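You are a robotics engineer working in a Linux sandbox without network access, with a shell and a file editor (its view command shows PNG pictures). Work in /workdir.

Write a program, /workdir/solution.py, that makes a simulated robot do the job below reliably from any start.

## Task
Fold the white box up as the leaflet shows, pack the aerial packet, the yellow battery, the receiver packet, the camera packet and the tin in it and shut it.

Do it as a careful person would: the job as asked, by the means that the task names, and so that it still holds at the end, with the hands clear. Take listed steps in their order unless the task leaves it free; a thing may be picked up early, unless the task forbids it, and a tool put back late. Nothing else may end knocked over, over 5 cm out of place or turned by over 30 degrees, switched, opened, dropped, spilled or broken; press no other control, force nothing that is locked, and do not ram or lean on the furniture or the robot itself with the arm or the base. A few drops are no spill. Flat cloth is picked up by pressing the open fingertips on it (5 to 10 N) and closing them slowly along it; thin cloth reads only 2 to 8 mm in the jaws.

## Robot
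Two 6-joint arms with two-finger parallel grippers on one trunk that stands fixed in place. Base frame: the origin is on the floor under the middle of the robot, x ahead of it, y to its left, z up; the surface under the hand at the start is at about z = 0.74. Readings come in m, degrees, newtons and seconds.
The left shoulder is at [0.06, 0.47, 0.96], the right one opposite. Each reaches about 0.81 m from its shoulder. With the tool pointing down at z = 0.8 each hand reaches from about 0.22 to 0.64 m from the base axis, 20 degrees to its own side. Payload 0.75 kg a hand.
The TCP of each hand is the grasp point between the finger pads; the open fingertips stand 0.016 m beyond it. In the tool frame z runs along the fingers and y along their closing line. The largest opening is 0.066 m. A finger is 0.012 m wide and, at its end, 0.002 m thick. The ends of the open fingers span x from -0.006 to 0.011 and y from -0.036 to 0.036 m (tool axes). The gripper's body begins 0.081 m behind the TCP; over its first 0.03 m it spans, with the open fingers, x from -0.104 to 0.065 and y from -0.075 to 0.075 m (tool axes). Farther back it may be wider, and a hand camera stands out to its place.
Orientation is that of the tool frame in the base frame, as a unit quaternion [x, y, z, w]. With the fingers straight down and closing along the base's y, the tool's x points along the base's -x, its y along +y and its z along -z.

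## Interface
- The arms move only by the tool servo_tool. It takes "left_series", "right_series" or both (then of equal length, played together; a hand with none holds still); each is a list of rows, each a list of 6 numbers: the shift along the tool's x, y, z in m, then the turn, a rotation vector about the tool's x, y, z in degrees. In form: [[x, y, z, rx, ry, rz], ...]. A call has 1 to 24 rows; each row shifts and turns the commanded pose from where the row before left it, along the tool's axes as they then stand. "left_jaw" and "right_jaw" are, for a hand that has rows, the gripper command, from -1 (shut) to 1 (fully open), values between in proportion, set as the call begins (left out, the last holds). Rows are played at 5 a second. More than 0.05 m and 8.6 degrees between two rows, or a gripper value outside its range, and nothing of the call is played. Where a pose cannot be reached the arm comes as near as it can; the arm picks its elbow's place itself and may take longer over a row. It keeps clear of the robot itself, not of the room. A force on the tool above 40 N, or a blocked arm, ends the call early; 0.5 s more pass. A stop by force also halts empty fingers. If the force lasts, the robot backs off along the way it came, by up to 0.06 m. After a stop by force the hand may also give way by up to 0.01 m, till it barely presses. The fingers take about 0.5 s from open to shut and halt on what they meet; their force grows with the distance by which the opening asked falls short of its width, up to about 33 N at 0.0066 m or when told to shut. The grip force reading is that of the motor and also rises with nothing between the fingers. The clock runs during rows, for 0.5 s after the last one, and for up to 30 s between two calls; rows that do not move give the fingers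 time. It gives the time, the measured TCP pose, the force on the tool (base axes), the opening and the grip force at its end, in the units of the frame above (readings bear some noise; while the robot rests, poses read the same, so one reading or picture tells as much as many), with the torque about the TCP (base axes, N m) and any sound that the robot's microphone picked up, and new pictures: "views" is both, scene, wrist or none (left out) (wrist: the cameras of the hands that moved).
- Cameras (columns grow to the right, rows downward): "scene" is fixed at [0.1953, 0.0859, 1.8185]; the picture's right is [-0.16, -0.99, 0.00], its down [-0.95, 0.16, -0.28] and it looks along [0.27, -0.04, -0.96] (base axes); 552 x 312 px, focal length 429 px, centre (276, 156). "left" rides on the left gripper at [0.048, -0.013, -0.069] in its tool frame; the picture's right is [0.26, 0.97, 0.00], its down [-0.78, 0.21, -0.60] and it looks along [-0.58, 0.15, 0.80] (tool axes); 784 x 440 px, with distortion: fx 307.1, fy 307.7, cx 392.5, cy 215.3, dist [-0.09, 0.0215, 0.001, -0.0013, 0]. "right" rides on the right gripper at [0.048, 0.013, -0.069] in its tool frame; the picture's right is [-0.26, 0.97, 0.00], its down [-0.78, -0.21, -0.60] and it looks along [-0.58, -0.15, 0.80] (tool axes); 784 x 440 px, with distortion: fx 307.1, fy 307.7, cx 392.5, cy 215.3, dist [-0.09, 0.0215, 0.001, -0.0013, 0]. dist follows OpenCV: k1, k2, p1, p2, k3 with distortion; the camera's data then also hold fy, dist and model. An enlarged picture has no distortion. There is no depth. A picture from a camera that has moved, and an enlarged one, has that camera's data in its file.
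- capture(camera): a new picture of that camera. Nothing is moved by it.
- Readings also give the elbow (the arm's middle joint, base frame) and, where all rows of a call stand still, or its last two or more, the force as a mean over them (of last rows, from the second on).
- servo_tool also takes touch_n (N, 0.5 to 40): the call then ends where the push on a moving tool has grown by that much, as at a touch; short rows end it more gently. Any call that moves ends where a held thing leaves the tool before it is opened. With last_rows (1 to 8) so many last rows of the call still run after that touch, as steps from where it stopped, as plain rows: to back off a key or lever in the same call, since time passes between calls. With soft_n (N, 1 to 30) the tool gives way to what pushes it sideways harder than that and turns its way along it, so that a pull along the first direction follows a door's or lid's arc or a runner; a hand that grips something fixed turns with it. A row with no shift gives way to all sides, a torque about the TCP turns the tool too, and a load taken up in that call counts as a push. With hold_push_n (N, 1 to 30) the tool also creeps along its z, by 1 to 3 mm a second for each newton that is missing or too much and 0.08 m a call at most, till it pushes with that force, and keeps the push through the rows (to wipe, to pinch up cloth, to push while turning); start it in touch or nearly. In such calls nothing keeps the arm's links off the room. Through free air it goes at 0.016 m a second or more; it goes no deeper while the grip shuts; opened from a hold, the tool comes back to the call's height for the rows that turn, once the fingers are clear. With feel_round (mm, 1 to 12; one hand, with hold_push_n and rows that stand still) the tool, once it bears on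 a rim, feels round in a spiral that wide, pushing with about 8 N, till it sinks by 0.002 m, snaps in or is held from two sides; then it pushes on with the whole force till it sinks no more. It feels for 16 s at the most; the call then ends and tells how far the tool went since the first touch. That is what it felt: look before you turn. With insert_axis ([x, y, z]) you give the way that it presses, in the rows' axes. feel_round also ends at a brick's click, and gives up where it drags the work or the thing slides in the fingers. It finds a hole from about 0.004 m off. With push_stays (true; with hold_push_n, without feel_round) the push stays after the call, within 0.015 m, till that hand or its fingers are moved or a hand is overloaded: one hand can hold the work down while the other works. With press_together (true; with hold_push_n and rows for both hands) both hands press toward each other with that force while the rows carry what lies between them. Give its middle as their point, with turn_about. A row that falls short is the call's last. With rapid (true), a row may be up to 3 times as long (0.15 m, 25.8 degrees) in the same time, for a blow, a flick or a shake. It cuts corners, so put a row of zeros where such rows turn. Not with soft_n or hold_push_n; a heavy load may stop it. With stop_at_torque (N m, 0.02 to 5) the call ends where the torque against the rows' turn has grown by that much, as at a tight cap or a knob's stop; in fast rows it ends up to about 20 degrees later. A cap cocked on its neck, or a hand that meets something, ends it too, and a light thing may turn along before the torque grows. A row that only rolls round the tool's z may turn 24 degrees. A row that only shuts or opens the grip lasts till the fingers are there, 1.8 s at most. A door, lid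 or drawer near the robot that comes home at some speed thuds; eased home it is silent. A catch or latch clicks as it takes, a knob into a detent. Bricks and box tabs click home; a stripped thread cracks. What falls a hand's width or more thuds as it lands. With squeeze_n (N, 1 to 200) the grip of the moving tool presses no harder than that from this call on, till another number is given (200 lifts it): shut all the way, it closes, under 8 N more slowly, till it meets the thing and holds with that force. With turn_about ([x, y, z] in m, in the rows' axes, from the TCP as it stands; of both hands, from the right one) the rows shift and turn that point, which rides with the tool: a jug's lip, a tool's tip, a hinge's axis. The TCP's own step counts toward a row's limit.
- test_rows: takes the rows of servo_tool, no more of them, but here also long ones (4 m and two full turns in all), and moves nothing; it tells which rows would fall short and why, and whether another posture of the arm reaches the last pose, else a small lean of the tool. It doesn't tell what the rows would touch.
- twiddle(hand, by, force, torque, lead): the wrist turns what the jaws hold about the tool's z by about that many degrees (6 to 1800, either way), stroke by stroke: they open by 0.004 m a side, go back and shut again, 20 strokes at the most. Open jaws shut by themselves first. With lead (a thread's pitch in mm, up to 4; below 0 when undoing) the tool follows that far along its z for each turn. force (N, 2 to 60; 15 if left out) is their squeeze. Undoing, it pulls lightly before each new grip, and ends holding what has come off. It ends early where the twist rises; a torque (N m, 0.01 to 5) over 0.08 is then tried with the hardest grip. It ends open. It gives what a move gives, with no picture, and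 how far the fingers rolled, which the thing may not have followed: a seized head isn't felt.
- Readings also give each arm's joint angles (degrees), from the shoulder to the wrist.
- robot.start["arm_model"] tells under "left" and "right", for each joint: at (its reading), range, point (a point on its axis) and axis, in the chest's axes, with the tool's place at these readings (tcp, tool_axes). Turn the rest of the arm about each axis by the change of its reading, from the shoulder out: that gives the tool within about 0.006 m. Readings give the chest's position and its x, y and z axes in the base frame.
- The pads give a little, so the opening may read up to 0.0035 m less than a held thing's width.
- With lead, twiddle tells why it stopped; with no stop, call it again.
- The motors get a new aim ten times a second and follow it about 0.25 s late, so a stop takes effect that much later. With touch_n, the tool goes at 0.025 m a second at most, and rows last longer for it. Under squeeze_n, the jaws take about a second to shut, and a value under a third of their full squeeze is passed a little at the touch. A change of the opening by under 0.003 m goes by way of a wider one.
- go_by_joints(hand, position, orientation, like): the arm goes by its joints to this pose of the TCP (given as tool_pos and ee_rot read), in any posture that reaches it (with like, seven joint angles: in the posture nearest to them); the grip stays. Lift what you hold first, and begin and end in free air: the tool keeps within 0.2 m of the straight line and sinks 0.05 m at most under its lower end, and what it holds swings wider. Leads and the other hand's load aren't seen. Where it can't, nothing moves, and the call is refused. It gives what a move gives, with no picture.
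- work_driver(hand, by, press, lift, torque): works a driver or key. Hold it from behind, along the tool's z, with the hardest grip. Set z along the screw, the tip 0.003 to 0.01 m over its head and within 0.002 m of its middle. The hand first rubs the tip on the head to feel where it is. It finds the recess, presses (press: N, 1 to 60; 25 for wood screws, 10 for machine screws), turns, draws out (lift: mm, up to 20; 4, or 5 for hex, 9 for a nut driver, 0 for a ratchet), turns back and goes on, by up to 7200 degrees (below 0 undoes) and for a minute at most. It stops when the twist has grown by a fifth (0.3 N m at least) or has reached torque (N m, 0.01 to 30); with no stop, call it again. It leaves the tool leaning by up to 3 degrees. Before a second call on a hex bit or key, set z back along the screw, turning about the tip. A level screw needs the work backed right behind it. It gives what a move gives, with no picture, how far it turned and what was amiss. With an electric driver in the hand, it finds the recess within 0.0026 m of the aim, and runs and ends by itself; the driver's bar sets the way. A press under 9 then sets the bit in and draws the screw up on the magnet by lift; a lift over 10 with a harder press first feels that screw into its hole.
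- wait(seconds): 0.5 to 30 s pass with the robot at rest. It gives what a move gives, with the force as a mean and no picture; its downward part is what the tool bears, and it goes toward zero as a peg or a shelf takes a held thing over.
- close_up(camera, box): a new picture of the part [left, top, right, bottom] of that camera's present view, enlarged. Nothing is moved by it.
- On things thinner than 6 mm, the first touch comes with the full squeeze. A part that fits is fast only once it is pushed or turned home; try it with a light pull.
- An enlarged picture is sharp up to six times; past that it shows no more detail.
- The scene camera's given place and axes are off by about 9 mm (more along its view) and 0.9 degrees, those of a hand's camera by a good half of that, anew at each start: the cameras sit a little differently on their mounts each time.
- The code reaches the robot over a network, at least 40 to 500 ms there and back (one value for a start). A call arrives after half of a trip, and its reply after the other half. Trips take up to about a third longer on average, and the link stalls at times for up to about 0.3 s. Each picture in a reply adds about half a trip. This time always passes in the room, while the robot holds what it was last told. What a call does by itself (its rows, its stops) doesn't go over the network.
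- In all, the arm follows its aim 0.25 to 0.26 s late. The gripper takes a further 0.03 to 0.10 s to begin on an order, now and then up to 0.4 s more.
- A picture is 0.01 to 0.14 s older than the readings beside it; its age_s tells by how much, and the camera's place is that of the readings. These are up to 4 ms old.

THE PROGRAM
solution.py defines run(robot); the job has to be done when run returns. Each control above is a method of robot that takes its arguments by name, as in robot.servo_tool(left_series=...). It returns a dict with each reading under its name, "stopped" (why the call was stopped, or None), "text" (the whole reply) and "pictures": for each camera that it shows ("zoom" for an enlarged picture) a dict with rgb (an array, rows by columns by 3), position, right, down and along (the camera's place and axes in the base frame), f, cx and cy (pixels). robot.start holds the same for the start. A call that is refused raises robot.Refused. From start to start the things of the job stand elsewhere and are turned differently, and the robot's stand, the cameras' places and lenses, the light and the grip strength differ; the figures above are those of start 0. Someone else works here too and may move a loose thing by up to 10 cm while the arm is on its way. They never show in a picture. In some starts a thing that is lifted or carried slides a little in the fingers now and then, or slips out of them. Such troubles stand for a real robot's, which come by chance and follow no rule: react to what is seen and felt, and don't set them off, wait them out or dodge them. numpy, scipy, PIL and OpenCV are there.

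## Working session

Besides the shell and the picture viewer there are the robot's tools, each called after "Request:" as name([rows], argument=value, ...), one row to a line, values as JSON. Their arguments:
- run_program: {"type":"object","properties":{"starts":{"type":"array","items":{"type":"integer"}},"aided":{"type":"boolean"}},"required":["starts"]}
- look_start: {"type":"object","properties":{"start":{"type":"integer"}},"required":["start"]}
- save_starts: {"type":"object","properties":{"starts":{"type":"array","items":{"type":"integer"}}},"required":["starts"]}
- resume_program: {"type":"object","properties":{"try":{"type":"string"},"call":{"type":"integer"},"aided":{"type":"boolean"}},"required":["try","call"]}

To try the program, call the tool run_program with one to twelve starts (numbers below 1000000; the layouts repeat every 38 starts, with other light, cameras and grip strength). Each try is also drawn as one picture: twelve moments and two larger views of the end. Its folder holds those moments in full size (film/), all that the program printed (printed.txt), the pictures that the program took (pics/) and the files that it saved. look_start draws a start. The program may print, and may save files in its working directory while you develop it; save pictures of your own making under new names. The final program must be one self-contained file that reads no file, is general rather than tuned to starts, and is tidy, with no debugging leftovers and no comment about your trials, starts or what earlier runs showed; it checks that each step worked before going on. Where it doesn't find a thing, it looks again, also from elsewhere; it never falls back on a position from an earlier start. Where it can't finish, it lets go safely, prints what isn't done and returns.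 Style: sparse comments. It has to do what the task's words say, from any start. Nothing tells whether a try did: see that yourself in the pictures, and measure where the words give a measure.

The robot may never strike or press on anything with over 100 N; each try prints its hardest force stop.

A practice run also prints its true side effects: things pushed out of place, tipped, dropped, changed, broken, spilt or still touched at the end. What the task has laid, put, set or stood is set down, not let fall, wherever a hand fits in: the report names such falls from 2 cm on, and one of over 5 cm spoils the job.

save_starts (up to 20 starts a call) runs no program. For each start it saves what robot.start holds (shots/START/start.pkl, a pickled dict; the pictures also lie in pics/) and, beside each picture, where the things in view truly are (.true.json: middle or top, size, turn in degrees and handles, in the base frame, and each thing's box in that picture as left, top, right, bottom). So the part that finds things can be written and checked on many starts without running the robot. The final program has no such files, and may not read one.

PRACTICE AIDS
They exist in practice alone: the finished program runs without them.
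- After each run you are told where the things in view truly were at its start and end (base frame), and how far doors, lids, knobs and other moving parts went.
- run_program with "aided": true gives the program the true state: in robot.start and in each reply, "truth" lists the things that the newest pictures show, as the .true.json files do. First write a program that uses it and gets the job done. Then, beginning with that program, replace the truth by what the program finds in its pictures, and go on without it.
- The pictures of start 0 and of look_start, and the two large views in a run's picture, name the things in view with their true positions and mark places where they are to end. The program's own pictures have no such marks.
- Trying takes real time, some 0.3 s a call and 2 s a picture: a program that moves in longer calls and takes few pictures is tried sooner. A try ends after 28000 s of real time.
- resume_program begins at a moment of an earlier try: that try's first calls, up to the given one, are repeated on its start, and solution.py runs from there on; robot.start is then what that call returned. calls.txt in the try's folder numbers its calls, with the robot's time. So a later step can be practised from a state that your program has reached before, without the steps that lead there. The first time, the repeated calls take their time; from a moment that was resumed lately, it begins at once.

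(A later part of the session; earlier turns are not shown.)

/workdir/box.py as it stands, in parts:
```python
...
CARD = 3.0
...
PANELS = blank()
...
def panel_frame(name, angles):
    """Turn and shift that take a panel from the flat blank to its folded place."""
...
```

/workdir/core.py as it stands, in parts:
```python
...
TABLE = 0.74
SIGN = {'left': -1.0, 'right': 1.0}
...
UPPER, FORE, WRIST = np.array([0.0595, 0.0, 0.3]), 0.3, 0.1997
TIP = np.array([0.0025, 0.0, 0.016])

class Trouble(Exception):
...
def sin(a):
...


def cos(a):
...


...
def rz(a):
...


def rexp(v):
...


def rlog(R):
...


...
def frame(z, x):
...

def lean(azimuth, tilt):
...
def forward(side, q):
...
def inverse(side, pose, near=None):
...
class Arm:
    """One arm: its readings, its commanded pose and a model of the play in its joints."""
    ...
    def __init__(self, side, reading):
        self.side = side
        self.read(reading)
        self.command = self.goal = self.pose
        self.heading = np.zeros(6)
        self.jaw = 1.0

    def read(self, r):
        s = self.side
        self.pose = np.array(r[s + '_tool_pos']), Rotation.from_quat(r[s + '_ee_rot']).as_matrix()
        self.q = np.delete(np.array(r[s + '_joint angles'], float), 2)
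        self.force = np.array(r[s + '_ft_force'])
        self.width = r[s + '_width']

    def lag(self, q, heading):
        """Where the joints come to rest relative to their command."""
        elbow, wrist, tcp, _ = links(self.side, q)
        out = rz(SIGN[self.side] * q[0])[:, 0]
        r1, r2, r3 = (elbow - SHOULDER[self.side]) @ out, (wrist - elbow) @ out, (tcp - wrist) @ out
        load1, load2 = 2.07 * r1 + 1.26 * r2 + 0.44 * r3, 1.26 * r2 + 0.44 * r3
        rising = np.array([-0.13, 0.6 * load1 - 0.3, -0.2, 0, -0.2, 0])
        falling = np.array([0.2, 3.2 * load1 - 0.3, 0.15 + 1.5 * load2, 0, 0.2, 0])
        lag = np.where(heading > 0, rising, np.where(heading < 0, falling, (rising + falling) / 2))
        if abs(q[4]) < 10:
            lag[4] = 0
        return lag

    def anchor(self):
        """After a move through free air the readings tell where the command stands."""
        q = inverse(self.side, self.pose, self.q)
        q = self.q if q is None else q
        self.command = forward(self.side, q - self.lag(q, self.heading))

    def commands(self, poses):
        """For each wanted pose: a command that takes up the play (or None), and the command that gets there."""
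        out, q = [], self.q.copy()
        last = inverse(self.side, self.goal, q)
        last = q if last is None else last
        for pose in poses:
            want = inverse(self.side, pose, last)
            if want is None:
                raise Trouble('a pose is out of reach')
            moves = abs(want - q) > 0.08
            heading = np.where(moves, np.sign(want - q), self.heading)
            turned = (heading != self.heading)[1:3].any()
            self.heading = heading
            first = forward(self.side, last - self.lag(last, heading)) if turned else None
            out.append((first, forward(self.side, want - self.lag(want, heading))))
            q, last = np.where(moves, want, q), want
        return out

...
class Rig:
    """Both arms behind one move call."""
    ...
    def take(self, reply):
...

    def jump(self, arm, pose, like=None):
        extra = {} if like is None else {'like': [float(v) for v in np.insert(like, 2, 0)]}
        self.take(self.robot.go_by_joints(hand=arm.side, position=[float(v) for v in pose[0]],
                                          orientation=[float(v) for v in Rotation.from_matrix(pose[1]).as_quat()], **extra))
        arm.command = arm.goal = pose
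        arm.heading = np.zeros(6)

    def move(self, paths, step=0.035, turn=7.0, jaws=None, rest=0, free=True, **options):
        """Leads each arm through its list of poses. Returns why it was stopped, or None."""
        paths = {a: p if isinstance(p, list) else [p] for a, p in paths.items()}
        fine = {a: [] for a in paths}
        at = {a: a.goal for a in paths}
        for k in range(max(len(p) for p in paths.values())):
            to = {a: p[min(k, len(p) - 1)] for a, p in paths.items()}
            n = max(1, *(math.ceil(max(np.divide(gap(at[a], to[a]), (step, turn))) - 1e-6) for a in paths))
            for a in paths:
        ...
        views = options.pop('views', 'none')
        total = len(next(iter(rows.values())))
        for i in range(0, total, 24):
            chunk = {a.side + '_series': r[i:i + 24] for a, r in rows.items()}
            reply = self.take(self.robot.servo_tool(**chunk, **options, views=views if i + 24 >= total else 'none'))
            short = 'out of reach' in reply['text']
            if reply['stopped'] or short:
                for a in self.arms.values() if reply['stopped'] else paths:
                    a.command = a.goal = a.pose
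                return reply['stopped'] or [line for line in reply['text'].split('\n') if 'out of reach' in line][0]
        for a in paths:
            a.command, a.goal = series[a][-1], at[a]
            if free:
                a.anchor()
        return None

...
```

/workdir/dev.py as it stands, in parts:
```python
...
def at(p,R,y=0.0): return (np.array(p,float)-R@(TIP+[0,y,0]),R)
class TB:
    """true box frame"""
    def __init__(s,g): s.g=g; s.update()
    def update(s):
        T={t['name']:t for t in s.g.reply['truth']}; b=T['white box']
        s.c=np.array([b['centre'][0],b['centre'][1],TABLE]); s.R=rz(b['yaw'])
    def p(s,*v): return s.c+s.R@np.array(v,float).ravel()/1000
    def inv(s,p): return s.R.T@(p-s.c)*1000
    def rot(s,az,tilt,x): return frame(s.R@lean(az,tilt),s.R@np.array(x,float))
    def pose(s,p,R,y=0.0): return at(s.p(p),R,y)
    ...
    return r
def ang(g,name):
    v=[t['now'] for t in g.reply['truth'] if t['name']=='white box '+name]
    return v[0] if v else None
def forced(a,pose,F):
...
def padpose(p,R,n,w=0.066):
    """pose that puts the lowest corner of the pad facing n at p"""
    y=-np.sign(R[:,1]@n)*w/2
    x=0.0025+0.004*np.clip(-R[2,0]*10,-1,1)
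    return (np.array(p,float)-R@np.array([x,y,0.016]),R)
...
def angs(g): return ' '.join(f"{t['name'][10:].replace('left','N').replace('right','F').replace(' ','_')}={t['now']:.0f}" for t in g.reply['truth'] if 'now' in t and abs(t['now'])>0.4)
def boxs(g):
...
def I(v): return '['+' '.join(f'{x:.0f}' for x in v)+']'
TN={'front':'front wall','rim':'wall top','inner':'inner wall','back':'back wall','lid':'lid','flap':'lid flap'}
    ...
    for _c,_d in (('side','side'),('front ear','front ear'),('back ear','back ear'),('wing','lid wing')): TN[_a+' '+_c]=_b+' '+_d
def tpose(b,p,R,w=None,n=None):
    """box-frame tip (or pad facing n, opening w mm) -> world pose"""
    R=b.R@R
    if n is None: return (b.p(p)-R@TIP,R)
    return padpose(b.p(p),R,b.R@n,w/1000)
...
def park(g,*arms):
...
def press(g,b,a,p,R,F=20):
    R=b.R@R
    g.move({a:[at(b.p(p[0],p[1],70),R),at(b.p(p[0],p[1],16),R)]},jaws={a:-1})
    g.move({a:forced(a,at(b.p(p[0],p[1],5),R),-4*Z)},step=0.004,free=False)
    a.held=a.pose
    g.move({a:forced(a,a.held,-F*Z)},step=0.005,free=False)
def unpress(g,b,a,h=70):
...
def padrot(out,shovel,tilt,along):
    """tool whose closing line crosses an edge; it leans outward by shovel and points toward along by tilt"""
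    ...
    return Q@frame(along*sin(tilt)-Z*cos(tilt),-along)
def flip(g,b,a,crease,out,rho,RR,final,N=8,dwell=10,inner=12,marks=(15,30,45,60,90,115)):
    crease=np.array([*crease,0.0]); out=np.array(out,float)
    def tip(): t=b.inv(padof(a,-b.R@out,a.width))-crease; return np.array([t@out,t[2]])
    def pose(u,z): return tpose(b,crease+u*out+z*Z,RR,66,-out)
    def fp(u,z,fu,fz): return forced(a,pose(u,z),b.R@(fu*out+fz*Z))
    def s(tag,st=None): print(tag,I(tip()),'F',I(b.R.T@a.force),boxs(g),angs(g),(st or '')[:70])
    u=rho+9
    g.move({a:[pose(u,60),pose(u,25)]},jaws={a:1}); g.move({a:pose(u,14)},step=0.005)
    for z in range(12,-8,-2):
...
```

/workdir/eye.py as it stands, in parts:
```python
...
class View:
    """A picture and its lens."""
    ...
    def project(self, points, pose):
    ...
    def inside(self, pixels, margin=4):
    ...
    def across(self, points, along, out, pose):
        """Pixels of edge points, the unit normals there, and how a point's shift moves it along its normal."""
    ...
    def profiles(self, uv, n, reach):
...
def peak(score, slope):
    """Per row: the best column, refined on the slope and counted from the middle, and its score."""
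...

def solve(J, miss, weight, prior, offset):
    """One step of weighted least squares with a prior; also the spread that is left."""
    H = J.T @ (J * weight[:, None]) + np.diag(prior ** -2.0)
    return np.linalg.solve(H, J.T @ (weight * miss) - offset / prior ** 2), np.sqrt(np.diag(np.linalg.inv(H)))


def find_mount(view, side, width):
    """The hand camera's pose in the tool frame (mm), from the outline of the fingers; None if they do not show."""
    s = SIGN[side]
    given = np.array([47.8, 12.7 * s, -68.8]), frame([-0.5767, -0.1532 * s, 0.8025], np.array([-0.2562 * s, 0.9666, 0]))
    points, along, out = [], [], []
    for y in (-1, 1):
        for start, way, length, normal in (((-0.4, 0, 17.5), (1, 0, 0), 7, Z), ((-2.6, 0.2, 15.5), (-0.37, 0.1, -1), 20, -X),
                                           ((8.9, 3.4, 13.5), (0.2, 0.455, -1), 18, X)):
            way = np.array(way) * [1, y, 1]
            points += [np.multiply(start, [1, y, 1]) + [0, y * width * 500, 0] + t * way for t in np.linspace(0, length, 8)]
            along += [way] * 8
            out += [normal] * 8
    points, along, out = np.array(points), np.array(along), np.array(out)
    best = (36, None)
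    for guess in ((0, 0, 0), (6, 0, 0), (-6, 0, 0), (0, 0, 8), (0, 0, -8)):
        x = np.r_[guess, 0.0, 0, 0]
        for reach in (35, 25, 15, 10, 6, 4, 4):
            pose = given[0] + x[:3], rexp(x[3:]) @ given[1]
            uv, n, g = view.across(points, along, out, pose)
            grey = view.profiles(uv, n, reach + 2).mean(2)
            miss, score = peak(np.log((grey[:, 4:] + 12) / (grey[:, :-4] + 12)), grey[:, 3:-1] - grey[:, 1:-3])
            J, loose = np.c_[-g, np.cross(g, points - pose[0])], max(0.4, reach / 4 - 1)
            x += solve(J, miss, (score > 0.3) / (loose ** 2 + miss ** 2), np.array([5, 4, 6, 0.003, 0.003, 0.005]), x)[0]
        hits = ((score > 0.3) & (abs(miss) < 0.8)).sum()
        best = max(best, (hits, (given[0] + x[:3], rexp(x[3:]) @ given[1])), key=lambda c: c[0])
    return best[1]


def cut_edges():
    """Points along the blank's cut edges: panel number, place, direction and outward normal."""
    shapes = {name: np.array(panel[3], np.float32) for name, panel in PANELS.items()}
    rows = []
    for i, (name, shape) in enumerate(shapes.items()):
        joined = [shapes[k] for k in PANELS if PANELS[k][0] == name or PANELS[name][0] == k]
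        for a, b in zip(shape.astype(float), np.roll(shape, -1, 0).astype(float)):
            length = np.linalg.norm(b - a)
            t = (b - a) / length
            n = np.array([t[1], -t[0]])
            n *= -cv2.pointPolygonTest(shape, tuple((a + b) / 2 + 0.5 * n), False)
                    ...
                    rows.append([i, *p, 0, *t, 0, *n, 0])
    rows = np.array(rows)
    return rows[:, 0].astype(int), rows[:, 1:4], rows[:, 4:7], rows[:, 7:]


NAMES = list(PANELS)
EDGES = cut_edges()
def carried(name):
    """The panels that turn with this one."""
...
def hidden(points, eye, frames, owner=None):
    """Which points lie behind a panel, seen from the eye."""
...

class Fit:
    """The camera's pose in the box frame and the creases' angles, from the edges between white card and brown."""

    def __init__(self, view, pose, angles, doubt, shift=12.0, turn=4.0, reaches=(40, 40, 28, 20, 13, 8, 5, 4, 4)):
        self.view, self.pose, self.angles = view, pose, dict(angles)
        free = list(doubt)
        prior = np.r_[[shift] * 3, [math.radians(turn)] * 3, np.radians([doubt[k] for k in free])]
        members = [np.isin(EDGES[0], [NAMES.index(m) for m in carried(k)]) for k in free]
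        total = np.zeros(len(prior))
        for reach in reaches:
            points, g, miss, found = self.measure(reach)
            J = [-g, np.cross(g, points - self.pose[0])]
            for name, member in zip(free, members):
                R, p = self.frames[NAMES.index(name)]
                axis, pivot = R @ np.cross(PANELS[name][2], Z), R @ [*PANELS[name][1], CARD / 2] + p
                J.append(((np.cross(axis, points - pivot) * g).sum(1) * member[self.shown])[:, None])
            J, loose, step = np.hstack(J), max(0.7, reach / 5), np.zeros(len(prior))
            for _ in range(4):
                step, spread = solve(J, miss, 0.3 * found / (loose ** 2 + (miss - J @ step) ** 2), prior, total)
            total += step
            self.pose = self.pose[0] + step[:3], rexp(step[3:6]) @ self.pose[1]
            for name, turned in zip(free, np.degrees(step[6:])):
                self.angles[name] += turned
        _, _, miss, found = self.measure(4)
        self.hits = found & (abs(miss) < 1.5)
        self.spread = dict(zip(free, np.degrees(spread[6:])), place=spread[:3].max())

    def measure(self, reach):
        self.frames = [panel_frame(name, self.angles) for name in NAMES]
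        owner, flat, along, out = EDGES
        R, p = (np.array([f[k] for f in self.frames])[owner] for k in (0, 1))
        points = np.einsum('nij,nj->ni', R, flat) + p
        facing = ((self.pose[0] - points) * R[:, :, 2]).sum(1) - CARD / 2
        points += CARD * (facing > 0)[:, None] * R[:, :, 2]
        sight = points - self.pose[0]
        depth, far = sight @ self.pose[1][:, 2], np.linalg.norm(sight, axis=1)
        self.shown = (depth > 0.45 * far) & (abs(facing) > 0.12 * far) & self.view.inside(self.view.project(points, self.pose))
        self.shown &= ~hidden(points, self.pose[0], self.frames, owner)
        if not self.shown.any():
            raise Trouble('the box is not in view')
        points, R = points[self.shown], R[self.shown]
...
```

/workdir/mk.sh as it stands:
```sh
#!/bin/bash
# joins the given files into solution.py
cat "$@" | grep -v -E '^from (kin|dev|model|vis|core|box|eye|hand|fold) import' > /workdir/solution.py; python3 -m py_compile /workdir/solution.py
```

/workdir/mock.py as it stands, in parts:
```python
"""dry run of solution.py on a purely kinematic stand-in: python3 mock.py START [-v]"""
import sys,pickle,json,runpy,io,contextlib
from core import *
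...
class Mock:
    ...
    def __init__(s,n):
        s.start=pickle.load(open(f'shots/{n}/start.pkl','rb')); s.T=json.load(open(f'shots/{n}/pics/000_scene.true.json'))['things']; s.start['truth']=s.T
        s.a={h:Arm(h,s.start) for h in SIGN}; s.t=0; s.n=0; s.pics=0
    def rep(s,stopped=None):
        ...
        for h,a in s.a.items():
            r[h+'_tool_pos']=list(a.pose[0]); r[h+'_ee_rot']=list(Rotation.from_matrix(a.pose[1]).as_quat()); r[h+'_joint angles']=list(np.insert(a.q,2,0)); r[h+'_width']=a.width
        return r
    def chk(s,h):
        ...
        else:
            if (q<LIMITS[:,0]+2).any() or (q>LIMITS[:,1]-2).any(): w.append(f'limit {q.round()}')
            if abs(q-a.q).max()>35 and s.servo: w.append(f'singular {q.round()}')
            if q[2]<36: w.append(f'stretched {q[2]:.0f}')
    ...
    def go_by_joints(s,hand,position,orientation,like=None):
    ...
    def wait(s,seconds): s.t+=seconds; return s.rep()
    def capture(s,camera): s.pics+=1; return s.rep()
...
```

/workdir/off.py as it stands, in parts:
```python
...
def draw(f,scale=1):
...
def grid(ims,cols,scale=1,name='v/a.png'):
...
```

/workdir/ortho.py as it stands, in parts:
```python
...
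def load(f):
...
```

```bash
cd /workdir
python3 - <<'E'
import re
s=open('core.py').read()
s=s.replace('''        self.side = side
        self.read(reading)
        self.command = self.goal = self.pose
        self.heading = np.zeros(6)
        self.jaw = 1.0

    def read(self, r):
        s = self.side
        self.pose = np.array(r[s + '_tool_pos']), Rotation.from_quat(r[s + '_ee_rot']).as_matrix()
        self.q = np.delete(np.array(r[s + '_joint angles'], float), 2)
        self.force = np.array(r[s + '_ft_force'])
        self.width = r[s + '_width']
''','''        self.side = side
        self.offset, self.heading = np.zeros(6), np.zeros(6)
        self.read(reading)
        self.halt()
        self.jaw = 1.0

    def read(self, r):
        s = self.side
        self.told = np.array(r[s + '_tool_pos']), Rotation.from_quat(r[s + '_ee_rot']).as_matrix()
        self.joints = np.delete(np.array(r[s + '_joint angles'], float), 2)
        self.force = np.array(r[s + '_ft_force'])
        self.width = r[s + '_width']

    @property
    def q(self):
        return self.joints + self.offset

    @property
    def pose(self):
        return forward(self.side, self.q)

    def halt(self):
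        self.command, self.goal = self.told, self.pose

    def correct(self, offset):
        """Takes on new joint offsets; the goal stays the place that the arm was sent to."""
        q = inverse(self.side, self.goal, self.q)
        self.goal = forward(self.side, (self.q if q is None else q) + offset - self.offset)
        self.offset = offset

    def aim(self, q, heading):
        return forward(self.side, q - self.offset - self.lag(q, heading))
''')
s=s.replace('''        q = inverse(self.side, self.pose, self.q)
        q = self.q if q is None else q
        self.command = forward(self.side, q - self.lag(q, self.heading))
''','''        self.command = self.aim(self.q, self.heading)
''')
s=s.replace("first = forward(self.side, last - self.lag(last, heading)) if turned else None","first = self.aim(last, heading) if turned else None")
s=s.replace("out.append((first, forward(self.side, want - self.lag(want, heading))))","out.append((first, self.aim(want, heading)))")
i=s.index("    def jump("); j=s.index("    def move(")
s=s[:i]+'''    def jump(self, arm, pose):
        q = inverse(arm.side, pose)
        if q is None:
            raise Trouble('a pose is out of reach')
        aim = arm.aim(q, np.zeros(6))
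        self.take(self.robot.go_by_joints(hand=arm.side, position=aim[0].tolist(), like=np.insert(q, 2, 0).tolist(),
                                          orientation=Rotation.from_matrix(aim[1]).as_quat().tolist()))
        arm.command, arm.goal, arm.heading = aim, pose, np.zeros(6)

'''+s[j:]
s=s.replace("                    a.command = a.goal = a.pose\n","                    a.halt()\n")
open('core.py','w').write(s)
s=open('eye.py').read()
s=s.replace("(-0.4, 0, 17.5)","(-0.4, 0, 15.8)").replace("(-2.6, 0.2, 15.5)","(-2.6, 0.2, 13.8)").replace("(8.9, 3.4, 13.5)","(8.9, 3.4, 11.8)")
i=s.index("def solve("); j=s.index("def find_mount")
s=s[:i]+'''def solve(J, miss, weight, prior, offset):
    """One step of weighted least squares against a prior's precision; also the covariance that is left."""
    cover = np.linalg.inv(J.T @ (J * weight[:, None]) + prior)
    return cover @ (J.T @ (weight * miss) - prior @ offset), cover


'''+s[j:]
s=s.replace("    best = (36, None)\n","    best, prior = (42, None), np.diag(np.array([5, 4, 6, 0.003, 0.003, 0.005]) ** -2)\n").replace("np.array([5, 4, 6, 0.003, 0.003, 0.005]), x)[0]","prior, x)[0]")
i=s.index("class Fit:")
s=s[:i]+'''class Fit:
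    """Fits the box's edges, where white card meets brown, to a picture.

    place(x) is the camera's pose in the box frame after a change x of some unknowns, whose covariance is cover;
    doubt gives the spread of each crease angle that is to be found as well."""

    def __init__(self, view, place, cover, angles, doubt):
        self.view, self.angles, self.free = view, dict(angles), list(doubt)
        n = len(cover)
        before = np.diag(np.r_[np.zeros(n), np.square([doubt[k] for k in self.free])])
        before[:n, :n] = cover
        prior, x = np.linalg.inv(before), np.zeros(len(before))
        self.pose = place(x[:n])
        moves = np.array([np.r_[p - self.pose[0], rlog(R @ self.pose[1].T)] for p, R in map(place, np.eye(n) * 0.01)]).T / 0.01
        for scale in (1, 1, 0.7, 0.5, 0.3, 0.2, 0.1, 0.05, 0, 0):
            J = self.predict(moves)
            loose = np.hypot(np.minimum(scale * np.sqrt(((J @ before) * J).sum(1)), 20), 1.5)
            miss, found = self.measure(loose)
            step = np.zeros(len(x))
            for _ in range(4):
                step, after = solve(J, miss, 0.3 * found / ((0.45 * loose) ** 2 + (miss - J @ step) ** 2), prior, x)
            x += step
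            self.pose = place(x[:n])
            self.angles.update({k: angles[k] + v for k, v in zip(self.free, x[n:])})
        self.hits = found & (abs(miss - J @ step) < 1.5)
        self.change, self.cover = x[:n], after[:n, :n]
        self.spread = dict(zip(self.free, np.sqrt(np.diag(after)[n:])))

    def predict(self, moves):
        """Finds the edge points that show, and how they move across their edges with the unknowns."""
        frames = [panel_frame(name, self.angles) for name in NAMES]
        owner, flat, along, out = EDGES
        R, p = (np.array([f[k] for f in frames])[owner] for k in (0, 1))
        points = np.einsum('nij,nj->ni', R, flat) + p
        facing = ((self.pose[0] - points) * R[:, :, 2]).sum(1) - CARD / 2
        points += CARD * (facing > 0)[:, None] * R[:, :, 2]
        sight = points - self.pose[0]
        far = np.linalg.norm(sight, axis=1)
        shown = (sight @ self.pose[1][:, 2] > 0.45 * far) & (abs(facing) > 0.12 * far)
        shown &= self.view.inside(self.view.project(points, self.pose)) & ~hidden(points, self.pose[0], frames, owner)
        if not shown.any():
            raise Trouble('the box is not in view')
        points, self.owner = points[shown], owner[shown]
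        along, out = (np.einsum('nij,nj->ni', R[shown], v[shown]) for v in (along, out))
        self.pixels, self.normals, g = self.view.across(points, along, out, self.pose)
        J = [np.c_[-g, np.cross(g, points - self.pose[0])] @ moves]
        for name in self.free:
            R, p = frames[NAMES.index(name)]
            axis, pivot = R @ np.cross(PANELS[name][2], Z), R @ [*PANELS[name][1], CARD / 2] + p
            member = np.isin(self.owner, [NAMES.index(k) for k in carried(name)])
            J.append(np.radians((np.cross(axis, points - pivot) * g).sum(1) * member)[:, None])
        return np.hstack(J)

    def measure(self, loose):
        reach = int(2.2 * loose.max()) + 1
        v = self.view.profiles(self.pixels, self.normals, reach + 3) + 6
        blue, brown = v[..., 2], np.log(v[..., 0] / v[..., 2])
        outer = np.maximum(brown[:, 6:], brown[:, 5:-1])
        slope = (blue[:, 2:-4] - blue[:, 4:-2]) / (blue[:, :-6] + blue[:, 6:])
        edge = (outer - brown[:, :-6] > 0.2) & (blue[:, :-6] > 45) & (blue[:, :-6] > 1.25 * blue[:, 5:-1]) & (v[:, 5:-1, 0] > 40)
        near = np.exp(-0.125 * (np.arange(-reach, reach + 1) / loose[:, None]) ** 2)
        miss, score = peak(np.where(edge & (near > 0.5), np.minimum(slope, 0.25), 0) * near, slope)
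        return miss, score > 0.05


class World:
    """What is known of the arms' joint offsets, the scene camera's offsets and the box's place and angles."""

    PARTS = {'left': slice(0, 6), 'right': slice(6, 12), 'scene': slice(12, 18), 'box': slice(18, 21)}

    def __init__(self, rig):
        self.rig = rig
        self.state = np.zeros(21)
        self.cover = np.diag(np.square([0.7, 0.7, 0.7, 2.5, 2, 2.5] * 2 + [6, 6, 10, 0.7, 0.7, 0.7] + [1, 1, 1]))
        self.angles = dict.fromkeys(NAMES, 0.0)
        self.mounts = {}

    @property
    def c(self):
        return np.r_[self.state[18:20] / 1000, TABLE]

    @property
    def R(self):
        return rz(self.state[20])

    def p(self, point):
        return self.c + self.R @ np.asarray(point, float) / 1000

    def inv(self, point):
        return (point - self.c) @ self.R * 1000

    def loosen(self, shift, turn):
        """The box may have moved by about so many millimetres and degrees."""
        self.cover[18:, 18:] += np.diag(np.square([shift, shift, turn]))

    def camera(self, name, view, state):
        """A camera's pose in the base frame, in millimetres."""
        own = state[self.PARTS[name]]
        if name == 'scene':
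            return view.pose[0] * 1000 + own[:3], rexp(np.radians(own[3:])) @ view.pose[1]
        p, R = forward(name, view.joints + own)
        mount = self.mounts[name]
        return p * 1000 + R @ mount[0], R @ mount[1]

    def shoot(self, name):
        self.rig.take(self.rig.robot.wait(seconds=0.6))
        view = View(self.rig.robot.capture(camera=name)['pictures'][name])
        if name in SIGN:
            view.joints = self.rig.arms[name].joints
        return view

    def fit(self, name, view, doubt=None, angles=None):
        def place(x):
            state = self.state + x[:21]
            p, R = self.camera(name, view, state)
            turn = rz(state[20]).T
            return turn @ (p + x[21:24] - [*state[18:20], TABLE * 1000]), turn @ rexp(np.radians(x[24:])) @ R

        cover = np.diag(np.square([0] * 21 + ([0.7] * 3 + [0.25] * 3 if name in SIGN else [0.1] * 3 + [0.02] * 3)))
        cover[:21, :21] = self.cover
        return Fit(view, place, cover, {**self.angles, **(angles or {})}, doubt or {})

    def accept(self, fit):
        self.state, self.cover, self.angles = self.state + fit.change[:21], fit.cover[:21, :21], fit.angles
        for side, arm in self.rig.arms.items():
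            arm.correct(self.state[self.PARTS[side]])
'''
open('eye.py','w').write(s)
E
cat > /tmp/t7.py <<'E'
import sys; sys.path.insert(0,'/workdir')
from off import *
import time,types
for run in ('028_start9','028_start47'):
    log=pickle.load(open(f'runs/{run}/log.pkl','rb'))
    g=Rig(types.SimpleNamespace(start=log[0][2])); w=World(g); w.state[18:]=[400,-70,-3]; w.loosen(12,2); ims=[]
    for k in (1,13,4,14,7,17,0,12,2,3,5,6,8,9,10,11,15,16,18,19,20,21):
        tag,h,r=log[k]; g.take(r); v=View(r['pictures'][h]); v.joints=g.arms[h].joints
        if h not in w.mounts: w.mounts[h]=find_mount(v,h,g.arms[h].width)
        t=time.time(); f=w.fit(h,v); t=time.time()-t; w.accept(f); ims.append(draw(f))
        if run=='028_start9' or k==21: print(h[0],tag,f.hits.sum(),len(f.hits),w.state[:12],w.state[18:],'loc',f.change[21:],round(t,2))
        if k==7 and run=='028_start9':
            P=np.stack(np.meshgrid(np.arange(-110,110,.2),np.arange(-100,-50,.2),[3.0]),-1)[:,:,0]; uv=v.project(P,f.pose).astype(np.float32)
            o=cv2.remap(v.rgb[...,::-1],uv[...,0],uv[...,1],cv2.INTER_CUBIC); m=(o[...,0]<0.55*cv2.GaussianBlur(o[...,0],(0,0),30)).astype(np.uint8)
            for st in cv2.connectedComponentsWithStats(m)[2][1:]:
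                if st[4]>500: print('slot',st[0]*.2-110,(st[0]+st[2])*.2-110,st[1]*.2-100,(st[1]+st[3])*.2-100)
E
python3 /tmp/t7.py
```

```text
r 1 179 260 [ 0.   0.   0.   0.   0.   0.   0.3  0.1  0.1 -2.7  1.  -2.5] [405.2 -70.6  -4.6] loc [-0.  0.  0. -0. -0.  0.] 0.05
l 1 176 297 [ 0.1 -0.1 -0.2  2.3 -1.3 -0.2  0.3  0.1  0.1 -2.8  0.9 -2.1] [406.2 -70.8  -5. ] loc [-0. -0. -0. -0. -0.  0.] 0.06
r 4 159 230 [ 0.1 -0.1 -0.2  2.3 -1.3 -0.3  0.3  0.1  0.1 -2.9  0.9 -1.9] [405.9 -70.8  -5.1] loc [ 0.1 -0.  -0.  -0.  -0.   0.1] 0.05
l 2 193 286 [ 0.1  0.  -0.4  2.2 -1.1 -0.3  0.3  0.1  0.1 -2.9  0.9 -1.8] [406.3 -70.8  -5.2] loc [-0.1 -0.1  0.1  0.   0.  -0. ] 0.05
r 7 127 295 [ 0.   0.  -0.3  2.2 -1.1 -0.4  0.4  0.1 -0.  -3.   0.9 -1.8] [406.2 -70.5  -5.2] loc [ 0.3  0.1  0.  -0.1 -0.1  0.1] 0.05
slot -110.0 -93.0 -100.0 -79.8
slot 101.80000000000001 105.0 -100.0 -79.8
slot -74.19999999999999 -37.39999999999999 -77.8 -73.0
slot 37.80000000000001 74.60000000000002 -77.6 -73.0
l 7 104 305 [-0.   0.1 -0.4  2.1 -1.  -0.3  0.3  0.1 -0.1 -3.   0.9 -1.7] [406.5 -70.7  -5.3] loc [-0.1  0.2 -0.3  0.   0.1  0.1] 0.05
r 0 83 173 [ 0.   0.1 -0.4  2.1 -1.  -0.3  0.3  0.1  0.1 -2.8  0.8 -1.9] [406.4 -70.9  -5.3] loc [-0.4  0.1 -0.3  0.2  0.2 -0.1] 0.05
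l 0 96 185 [ 0.1  0.1 -0.5  2.1 -1.2 -0.1  0.2  0.1  0.1 -2.7  0.8 -2.1] [406.6 -71.5  -5.2] loc [ 0.3 -0.3  0.1 -0.3 -0.2  0. ] 0.05
r 2 180 235 [ 0.1  0.1 -0.5  2.1 -1.2 -0.2  0.3  0.1  0.2 -2.7  0.8 -2. ] [406.3 -71.4  -5.3] loc [-0.3 -0.1 -0.1 -0.1  0.1 -0.1] 0.05
r 3 153 193 [ 0.1  0.1 -0.5  2.1 -1.2 -0.2  0.3  0.1  0.2 -2.7  0.8 -1.9] [406.3 -71.2  -5.3] loc [-0.3  0.  -0.2 -0.1  0.1  0.1] 0.05
r 5 142 214 [ 0.1  0.1 -0.5  2.1 -1.2 -0.2  0.3  0.   0.2 -2.8  0.8 -1.9] [406.2 -71.3  -5.3] loc [ 0.6 -0.1  0.2 -0.1 -0.1  0.1] 0.05
r 6 126 207 [ 0.1  0.1 -0.5  2.1 -1.2 -0.2  0.3  0.1  0.2 -2.7  0.8 -2. ] [406.2 -71.3  -5.3] loc [-0.  -0.1  0.1  0.2  0.  -0. ] 0.04
r 8 61 107 [ 0.1  0.1 -0.5  2.1 -1.2 -0.2  0.3  0.1  0.2 -2.7  0.8 -2. ] [406.3 -71.3  -5.3] loc [-0.2 -0.  -0.1  0.1  0.  -0.1] 0.05
r 9 134 153 [ 0.1  0.1 -0.4  2.1 -1.2 -0.2  0.3  0.1  0.2 -2.7  0.8 -1.9] [406.2 -71.   -5.3] loc [-0.1  0.1 -0.2  0.2  0.1 -0.1] 0.05
r 10 103 273 [ 0.1  0.1 -0.4  2.1 -1.2 -0.2  0.3  0.1  0.2 -2.7  0.8 -1.9] [406.2 -71.1  -5.3] loc [-0.2 -0.  -0.3 -0.2  0.1  0. ] 0.05
r 11 161 220 [ 0.1  0.1 -0.5  2.1 -1.2 -0.2  0.3  0.1  0.2 -2.7  0.8 -1.9] [406.2 -71.2  -5.3] loc [-0.1  0.3  0.5 -0.1 -0.1  0. ] 0.05
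l 3 187 288 [ 0.1  0.1 -0.4  2.  -1.1 -0.1  0.3  0.1  0.2 -2.7  0.8 -1.9] [406.2 -71.2  -5.3] loc [-0.2 -0.1  0.5  0.   0.1 -0.2] 0.05
l 6 98 193 [ 0.1  0.1 -0.4  2.  -1.1 -0.2  0.3  0.1  0.2 -2.7  0.8 -1.9] [406.2 -71.   -5.3] loc [-0.5  0.1 -0.4 -0.1  0.2  0.1] 0.05
l 8 58 116 [ 0.1  0.1 -0.4  2.  -1.2 -0.2  0.3  0.1  0.2 -2.7  0.8 -1.9] [406.3 -71.2  -5.3] loc [ 0.1 -0.2  0.3 -0.2 -0.2  0. ] 0.05
l 9 105 138 [ 0.1  0.1 -0.4  2.  -1.2 -0.1  0.3  0.1  0.2 -2.7  0.8 -1.9] [406.2 -71.2  -5.3] loc [ 0.6 -0.3 -0.  -0.2 -0.1 -0.2] 0.05
l 10 118 297 [ 0.1  0.1 -0.4  2.  -1.2 -0.1  0.3  0.1  0.2 -2.7  0.8 -1.9] [406.2 -71.2  -5.3] loc [ 0.1  0.  -0.1 -0.2  0.1 -0.1] 0.05
l 11 112 234 [ 0.1  0.  -0.4  2.  -1.2 -0.2  0.3  0.1  0.2 -2.7  0.8 -1.9] [406.2 -71.1  -5.3] loc [ 0.3  0.4  0.3  0.1  0.1 -0.1] 0.05
l 11 161 248 [ 0.  -0.1 -0.2  2.  -1.2 -0.4  0.4  0.1  0.1 -2.6  0.8 -1.9] [405.9 -69.9  -5.3] loc [ 0.  -0.   0.2  0.2  0.1 -0.2] 0.05
```

```bash
cd /workdir
mkdir -p cal && python3 - <<'E'
s=open('core.py').read().replace("TIP = np.array([0.0025, 0.0, 0.016])","TIP = np.array([0.003, 0.0, 0.016])"); open('core.py','w').write(s)
s=open('eye.py').read().replace("""    rows = np.array(rows)
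    return rows[:, 0]""","""    rows += [[0, s * x, y, 0, 1, 0, 0, 0, out, 0] for s in (-1, 1) for x in range(42, 72, 7) for y, out in ((-77.7, 1), (-73, -1))]
    rows += [[0, s * x, -75.3, 0, 0, 1, 0, s * out, 0, 0] for s in (-1, 1) for x, out in ((37.6, 1), (74.4, -1))]
    rows = np.array(rows)
    return rows[:, 0]"""); open('eye.py','w').write(s)
s=open('dev.py').read()
i=s.index('class TB:'); j=s.index('def ang(g,name)')
s=s[:i]+s[j:]
s=s.replace("x=0.0025+0.004*np.clip(-R[2,0]*10,-1,1)","x=0.003+0.005*np.clip(-R[2,0]*10,-1,1)")
s=s.replace("def tpose(b,p,R,w=None,n=None):","def tpose(b,p,R,w=None,n=None):").replace("b.p(p[0],p[1],70)","b.p([p[0],p[1],70])").replace("b.p(p[0],p[1],16)","b.p([p[0],p[1],12])").replace("b.p(p[0],p[1],5)","b.p([p[0],p[1],3])")
s=s[:s.index('def flip(')]
s+='''
MOCK=not os.getcwd().startswith('/workdir/runs') and os.path.exists('mock.py')
SHOTS=[]
def truebox(g):
    t=[t for t in g.reply['truth'] if t['name']=='white box'][0]; return np.array([t['centre'][0]*1000,t['centre'][1]*1000,t['yaw']])
def truang(g): return {k:ang(g,v) for k,v in TN.items() if ang(g,v) is not None}
def keep(g,b,name,v,tag):
    SHOTS.append(dict(tag=tag,name=name,view={k:x for k,x in v.__dict__.items() if k!='soft'},state=b.state.copy(),cover=b.cover.copy(),mounts=dict(b.mounts),angles=dict(b.angles),truth=truang(g),box=truebox(g) if any(t['name']=='white box' for t in g.reply['truth']) else None,
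        arms={k:(a.joints,a.width) for k,a in g.arms.items()}))
    pickle.dump(SHOTS,open('shots.pkl','wb'))
def look(g,b,name,moved=(2,0.7),doubt=None,tag=''):
    if MOCK: return
    b.angles.update(truang(g)); b.loosen(*moved); v=b.shoot(name); keep(g,b,name,v,tag); f=b.fit(name,v,doubt); b.accept(f); return f
def begin(robot,start):
    g=Rig(robot); b=World(g); b.state[18:]=truebox(g); b.loosen(4,1); path=f'/workdir/cal/{start}.pkl'
    if MOCK: return g,b
    if os.path.exists(path):
        state,b.cover,b.mounts,off=pickle.load(open(path,'rb')); b.state=np.r_[state[:18],truebox(g)+off]; b.loosen(0.5,0.3)
        for k,a in g.arms.items(): a.correct(b.state[b.PARTS[k]])
        b.angles.update(truang(g)); return g,b
    park(g,*g.arms.values())
    for k,a in g.arms.items():
        e=-SIGN[k]; y=65+e*65
        for p,R in (([-60,y+e*60,80],frame(lean(-90*e,20),e*Y)),([40,y+e*60,70],frame(lean(-90*e,10),e*Y)),([0,y+e*60,130],frame(-Z,-X))):
            g.jump(a,tpose(b,p,R)); v=b.shoot(k)
            if k not in b.mounts: b.mounts[k]=find_mount(v,k,a.width)
            b.accept(b.fit(k,v))
        park(g,a)
    b.accept(b.fit('scene',b.shoot('scene')))
    print('cal',b.state); pickle.dump((b.state,b.cover,b.mounts,b.state[18:]-truebox(g)),open(path,'wb')); return g,b
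def seen(g,b,a,doubt,tag=''):
    """true tool pose in the box frame (m) from a picture, without changing the world"""
    if MOCK: return a.pose
    b.angles.update(truang(g)); v=b.shoot(a.side); keep(g,b,a.side,v,tag)
    p,R=b.camera(a.side,v,b.state); p,R=b.R.T@(p-b.c*1000),b.R.T@R
    f=Fit(v,lambda x:(p+x[:3],rexp(np.radians(x[3:]))@R),np.diag([4,4,3,1,1,1.])**2,b.angles,doubt)
    m=b.mounts[a.side]; R=f.pose[1]@m[1].T; return b.p(f.pose[0]-R@m[0]),b.R@R
'''
open('dev.py','w').write(s)
s=open('mock.py').read().replace("if abs(q-a.q).max()>35","if abs(q-a.q).max()>35"); open('mock.py','w').write(s)
E
cat > e19.py <<'E'
def lifttest(g,b,a,crease,out,rho,RR,N=8):
    crease=np.array([*crease,0.0]); out=np.array(out,float)
    def rel(P): t=b.inv(P[0]-padpose([0,0,0],P[1],-b.R@out,a.width)[0])-crease; return np.array([t@out,t[2]])
    def tip(): return rel(a.pose)
    def pose(u,z): return tpose(b,crease+u*out+z*Z,RR,66,-out)
    def fp(u,z,fu,fz): return forced(a,pose(u,z),b.R@(fu*out+fz*Z))
    def s(tag,st=None):
        P=seen(g,b,a,{},tag); print(tag,tip(),'seen',rel(P),np.degrees(rlog(P[1]@a.pose[1].T)),'F',I(b.R.T@a.force),boxs(g),angs(g),(st or '')[:70])
    u=rho+5
    g.move({a:[pose(u,50),pose(u,20)]},jaws={a:1}); look(g,b,a.side); g.move({a:pose(u,6)},step=0.005); s('low')
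    for z in np.arange(4,-6,-1.5):
        g.move({a:pose(u,z)},free=False)
        if a.force[2]>6: break
    z0=tip()[1]; s('table')
    for i in range(8):
        up=tip()[0]; g.move({a:fp(up-1,z0,-min(2*i+2,N-2),0)},step=0.004,free=False)
        if i>1 and up-tip()[0]<0.6: break
    u0=tip()[0]; s('contact')
    def P(th):
        r=rho; n=N*np.clip((75-th)/40,0,1); t=1+th/40
        return fp(u0-rho+r*cos(th),z0+r*sin(th),-n*cos(th)-t*sin(th),-n*sin(th)+t*cos(th))
    for th in (7,14,21,28,35):
        s(f'th{th}',g.move({a:P(th)},step=0.004,free=False))
        if tip()[0]<u0-16: break
    g.move({a:[pose(u0+5,35),pose(u0+5,80)]})
def run(robot):
    g,b=begin(robot,9); L,R=g.arms['left'],g.arms['right']
    RL=frame(lean(-70,38),Y)
    g.jump(L,tpose(b,[0,70,130],RL)); press(g,b,L,[0,15],RL,26)
    for sg in (-1,1):
        RR=padrot(sg*X,10,30,Y)
        g.jump(R,tpose(b,[sg*150,-50,110],RR,66,-sg*X))
        lifttest(g,b,R,(sg*101.5,-30),sg*X,48.2,RR)
    park(g,R); unpress(g,b,L); park(g,L)
E
cat > go.sh <<'E'
#!/bin/bash
# go.sh START files... : build an experiment and dry-run it
n=$1; shift; ./mk.sh core.py box.py eye.py dev.py "$@" && python3 mock.py $n 2>&1 | tail -${T:-8}
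E
chmod +x go.sh; ./go.sh 9 e19.py
```

```text
    self.take(self.robot.go_by_joints(hand=arm.side, position=aim[0].tolist(), like=np.insert(q, 2, 0).tolist(),
              ~~~~~~~~~~~~~~~~~~~~~~~^^^^^^^^^^^^^^^^^^^^^^^^^^^^^^^^^^^^^^^^^^^^^^^^^^^^^^^^^^^^^^^^^^^^^^^^^^^
                                      orientation=Rotation.from_matrix(aim[1]).as_quat().tolist()))
                                      ^^^^^^^^^^^^^^^^^^^^^^^^^^^^^^^^^^^^^^^^^^^^^^^^^^^^^^^^^^^^
  File "/workdir/mock.py", line 46, in go_by_joints
    s.servo=False; a=s.a[hand]; a.pose=(np.array(position),Rotation.from_quat(orientation).as_matrix()); a.q=inverse(hand,a.pose) if inverse(hand,a.pose) is not None else a.q; s.chk(hand); s.t+=2; return s.rep()
                                ^^^^^^
AttributeError: property 'pose' of 'Arm' object has no setter
```

```bash
cd /workdir && python3 - <<'E'
s=open('mock.py').read()
s=s.replace("s.a={h:Arm(h,s.start) for h in SIGN}","s.a={h:types.SimpleNamespace(pose=Arm(h,s.start).pose,q=Arm(h,s.start).q,width=0.066) for h in SIGN}").replace("import sys,","import types,sys,")
s=s.replace("r[h+'_width']=a.width\n","r[h+'_width']=a.width; r[h+'_ft_force']=[0,0,10.0*((a.pose[0]+a.pose[1]@TIP)[2]<TABLE+0.004)]\n")
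open('mock.py','w').write(s)
E
./go.sh 9 e19.py
```

```text
  call 3 left ['table']
  call 5 right ['singular [  58.   25.  123.   78.    5. -106.]']
  call 7 right ['platform 6']
  call 46 left ['table']
mock ok: calls 49 time 81 pictures 0
```

```bash
cd /workdir && sed -i 's/padrot(sg\*X,10,30,Y)/padrot(sg*X,8,10,Y)/; s/press(g,b,L,\[0,15\],RL,26)/press(g,b,L,[0,20],RL,26)/; s/(sg\*101.5,-30)/(sg*101.5,-45)/' e19.py && ./go.sh 9 e19.py
```

```text
  call 3 left ['table']
  call 19 right ['hands 7']
  call 20 right ['hands 7']
  call 44 left ['table']
mock ok: calls 47 time 77 pictures 0
```

Request:
run_program(starts=[9], aided=true)

```text
start 9: the program ran to its end; ended at 107 s after 95 calls; force stops 2, the hardest at 40 N; side effects: none; picture: runs/029_start9/film.png
truly, at the start (base frame, m): white box middle [0.406, -0.065, 0.741], turned -5.0 degrees; aerial packet middle [0.555, 0.364, 0.751], turned 133.0 degrees; white box inside top [0.407, -0.064, 0.743], turned -5.0 degrees; yellow battery middle [0.314, -0.41, 0.75], turned 108.0 degrees; receiver packet middle [0.301, 0.372, 0.75], turned -95.0 degrees; camera packet middle [0.367, 0.508, 0.751], turned -70.0 degrees; tin middle [0.48, -0.374, 0.751], turned -159.0 degrees; white box lid flap middle [0.432, 0.236, 0.741], turned to 0.0 degrees (shut 90.0, open 0.0); white box lid middle [0.424, 0.14, 0.741], turned to 0.0 degrees (shut 90.0, open 0.0); white box left lid wing middle [0.309, 0.153, 0.741], turned to 0.0 degrees (shut 90.0, open 0.0); white box right lid wing middle [0.539, 0.134, 0.741], turned to 0.0 degrees (shut 90.0, open 0.0); white box left front ear middle [0.272, -0.162, 0.741], turned to -0.0 degrees (shut 90.0, open 0.0); white box back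 wall middle [0.415, 0.04, 0.741], turned to -0.0 degrees (shut 90.0, open 0.0); white box front wall middle [0.397, -0.171, 0.741], turned to -0.0 degrees (shut 90.0, open 0.0); white box wall top middle [0.395, -0.198, 0.741], turned to -0.0 degrees (shut 90.0, open 0.0); white box left side middle [0.281, -0.055, 0.741], turned to 0.0 degrees (shut 90.0, open 0.0)
truly, at the end (base frame, m): white box middle [0.423, -0.051, 0.741], turned -5.0 degrees; aerial packet middle [0.555, 0.364, 0.751], turned 133.0 degrees; white box inside top [0.424, -0.049, 0.743], turned -5.0 degrees; yellow battery middle [0.314, -0.41, 0.75], turned 108.0 degrees; receiver packet middle [0.301, 0.372, 0.75], turned -95.0 degrees; camera packet middle [0.367, 0.508, 0.751], turned -70.0 degrees; tin middle [0.48, -0.374, 0.751], turned -159.0 degrees; white box inner wall middle [0.411, -0.21, 0.742], turned to -0.0 degrees (shut 90.0, open 0.0); white box lid flap middle [0.448, 0.25, 0.742], turned to 0.0 degrees (shut 90.0, open 0.0); white box wall top middle [0.413, -0.184, 0.742], turned to -0.1 degrees (shut 90.0, open 0.0); white box left lid wing middle [0.325, 0.167, 0.742], turned to 0.0 degrees (shut 90.0, open 0.0); white box front wall middle [0.415, -0.156, 0.742], turned to 0.3 degrees (shut 90.0, open 0.0); white box left front ear middle [0.29, -0.148, 0.742], turned to 0.3 degrees (shut 90.0, open 0.0); white box lid middle [0.44, 0.155, 0.741], turned to -0.0 degrees (shut 90.0, open 0.0); white box right front ear middle [0.54, -0.168, 0.742], turned to 0.4 degrees (shut 90.0, open 0.0); white box left back ear middle [0.307, 0.064, 0.742], turned to 0.4 degrees (shut 90.0, open 0.0)
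truly, parts that move: white box lid flap turns from 90 (shut) to 0 (open) degrees: 0 at the start, 0 to 0 on the way, 0 at the end; white box lid turns from 90 (shut) to 0 (open) degrees: 0 at the start, -0.1 to 0 on the way, -0 at the end; white box left lid wing turns from 90 (shut) to 0 (open) degrees: 0 at the start, 0 to 0 on the way, 0 at the end; white box right lid wing turns from 90 (shut) to 0 (open) degrees: 0 at the start, 0 to 0 on the way, 0 at the end; white box left front ear turns from 90 (shut) to 0 (open) degrees: -0 at the start, -0 to 0.3 on the way, 0.3 at the end; white box back wall turns from 90 (shut) to 0 (open) degrees: -0 at the start, -0 to 0.1 on the way, 0 at the end; white box front wall turns from 90 (shut) to 0 (open) degrees: -0 at the start, -0 to 0.3 on the way, 0.3 at the end; white box wall top turns from 90 (shut) to 0 (open) degrees: -0 at the start, -0.1 to -0 on the way, -0.1 at the end
cal [ -0.1  -0.2   0.1   2.3  -1.3  -0.3   0.4   0.3  -0.1  -2.7   1.   -2.1   3.2  -2.2 -14.4  -0.   -0.5  -0.5 405.9 -69.5  -5. ]
low [51.1  4.7] seen [51.2  4.6] [-0.1  0.1 -0. ] F [-0 1 2] [407, -67, 741] -5 0  
table [53.   0.1] seen [53.2  0.5] [0.1 0.1 0. ] F [-3 -6 9] [407, -67, 741] -5 0  
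contact [47.3  0.5] seen [47.4  0.8] [-0.1  0.1  0. ] F [-11 -6 7] [407, -67, 741] -5 0  
th7 [47.2  2.5] seen [47.4  2.4] [-0.   0.1 -0. ] F [-10 -0 -4] [407, -67, 741] -5 0 N_side=2 
th14 [46.9  7.3] seen [47.1  6.9] [-0.1  0.1  0. ] F [-11 -0 -4] [407, -67, 741] -5 0 N_side=8 
th21 [32.9 17.6] seen [33.1 17.8] [0. 0. 0.] F [-1 -1 -3] [407, -67, 741] -5 0  
th28 [30.6 22.8] seen [31.  22.4] [-0.1  0.1  0. ] F [-1 0 -3] [407, -67, 741] -5 0  
low [56.  16.6] seen [39.2 17.5] [-0.1  0.1 -1.8] F [-7 -7 1] [427, -52, 741] -3 0 N_side=0 F_back_ear=0 
table [53.1  1.8] seen [35.8  2.8] [-0.2  0.  -1.9] F [7 3 10] [427, -52, 742] -3 0 N_side=0 F_back_ear=0 
contact [-30.6   2.9] seen [-42.5   3.1] [-0.2  0.2 -0.8] F [6 5 -1] [424, -51, 741] -4 0 N_side=0 F_back_ear=0 
th7 [-49.4   3.5] seen [-61.3   3.7] [-0.2  0.2 -0.8] F [5 5 -2] [423, -51, 741] -5 0 N_side=0 F_back_ear=0
```

```bash
cd /workdir && grep -n -i -E "stop|block" runs/029_start9/calls.txt | cut -c1-260; sed -n '60,70p' runs/029_start9/calls.txt | cut -c1-200; python3 - <<'E'
from off import *
S=pickle.load(open('runs/029_start9/shots.pkl','rb'))
print([s['tag'] for s in S])
ims=[]
for s in S:
    if s['tag'] in('contact','th14','low'):
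        im=(255*(s['view']['rgb'][...,::-1]/255.)**.6).astype(np.uint8); ims.append(im)
grid([cv2.resize(i[90:230,440:640],None,fx=3.92,fy=3.143,interpolation=cv2.INTER_CUBIC) for i in ims[1:3]]+[ims[2],ims[3]],2,.8)
E
```

```text
60 62.2 s capture
61 63.3 s servo_tool
62 64.5 s wait
63 64.6 s capture
64 66.2 s servo_tool
65 68.0 s go_by_joints
66 69.9 s servo_tool
67 71.1 s wait
68 71.1 s capture
69 76.6 s servo_tool
70 78.0 s servo_tool
['', 'low', 'table', 'contact', 'th7', 'th14', 'th21', 'th28', '', 'low', 'table', 'contact', 'th7']
```

View /workdir/v/a.png

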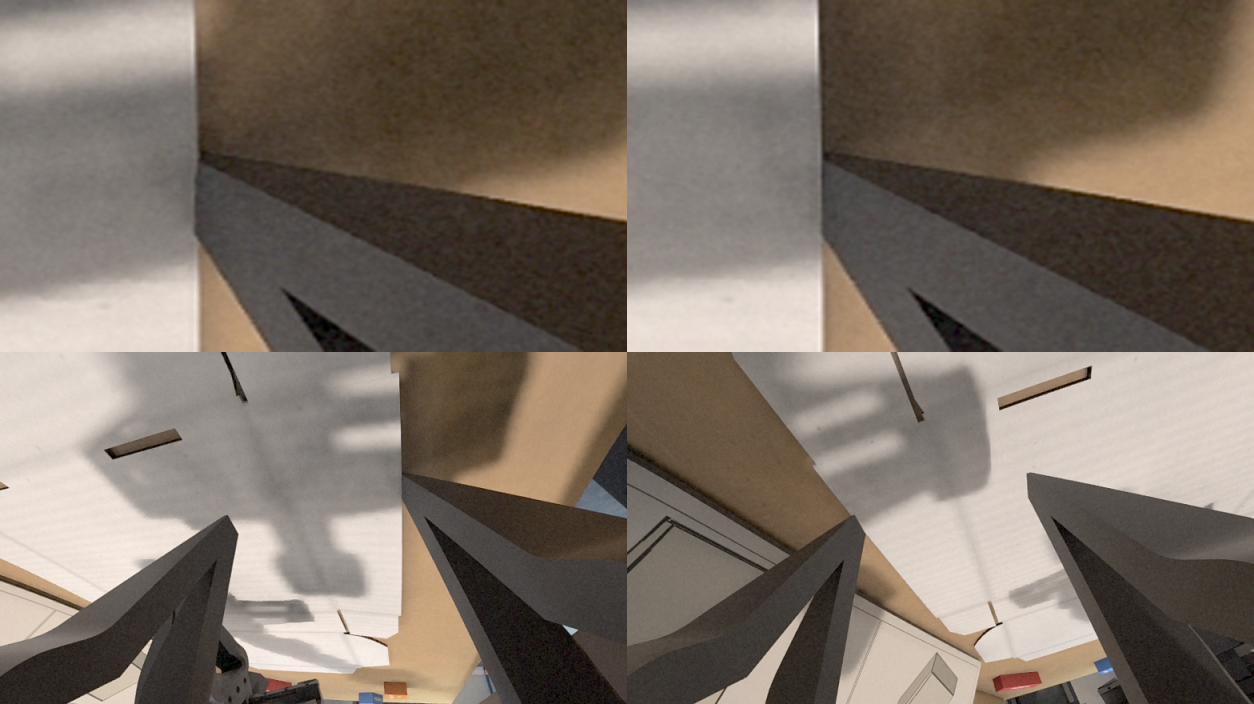

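```bash
cd /workdir && ls runs/029_start9/film; python3 - <<'E'
from off import *
import glob
S=pickle.load(open('runs/029_start9/shots.pkl','rb'))
for s in S[7:10]: print(s['tag'],s['box'],s['state'][18:],[ (k,forward(k,v[0])[0]*1000) for k,v in s['arms'].items()])
f=sorted(glob.glob('runs/029_start9/film/*'))
grid([cv2.imread(x) for x in f[6:10]],2,1.2)
E
```

```text
00_0s.png
01_13s.png
02_18s.png
03_29s.png
04_41s.png
05_53s.png
06_59s.png
07_70s.png
08_82s.png
09_94s.png
10_99s.png
11_107s.png
th28 [407. -67.  -5.] [407.3 -71.5  -5. ] [('left', array([400.1, -40.5, 754.9])), ('right', array([ 302.1, -102. ,  786.8]))]
 [427. -52.  -3.] [407.3 -71.5  -5. ] [('left', array([419.8, -27.9, 755.5])), ('right', array([406.6, -78.5, 809.3]))]
low [427. -52.  -3.] [409.4 -68.6  -5.4] [('left', array([420. , -27.8, 756.1])), ('right', array([ 533.9, -112.5,  782.6]))]
```

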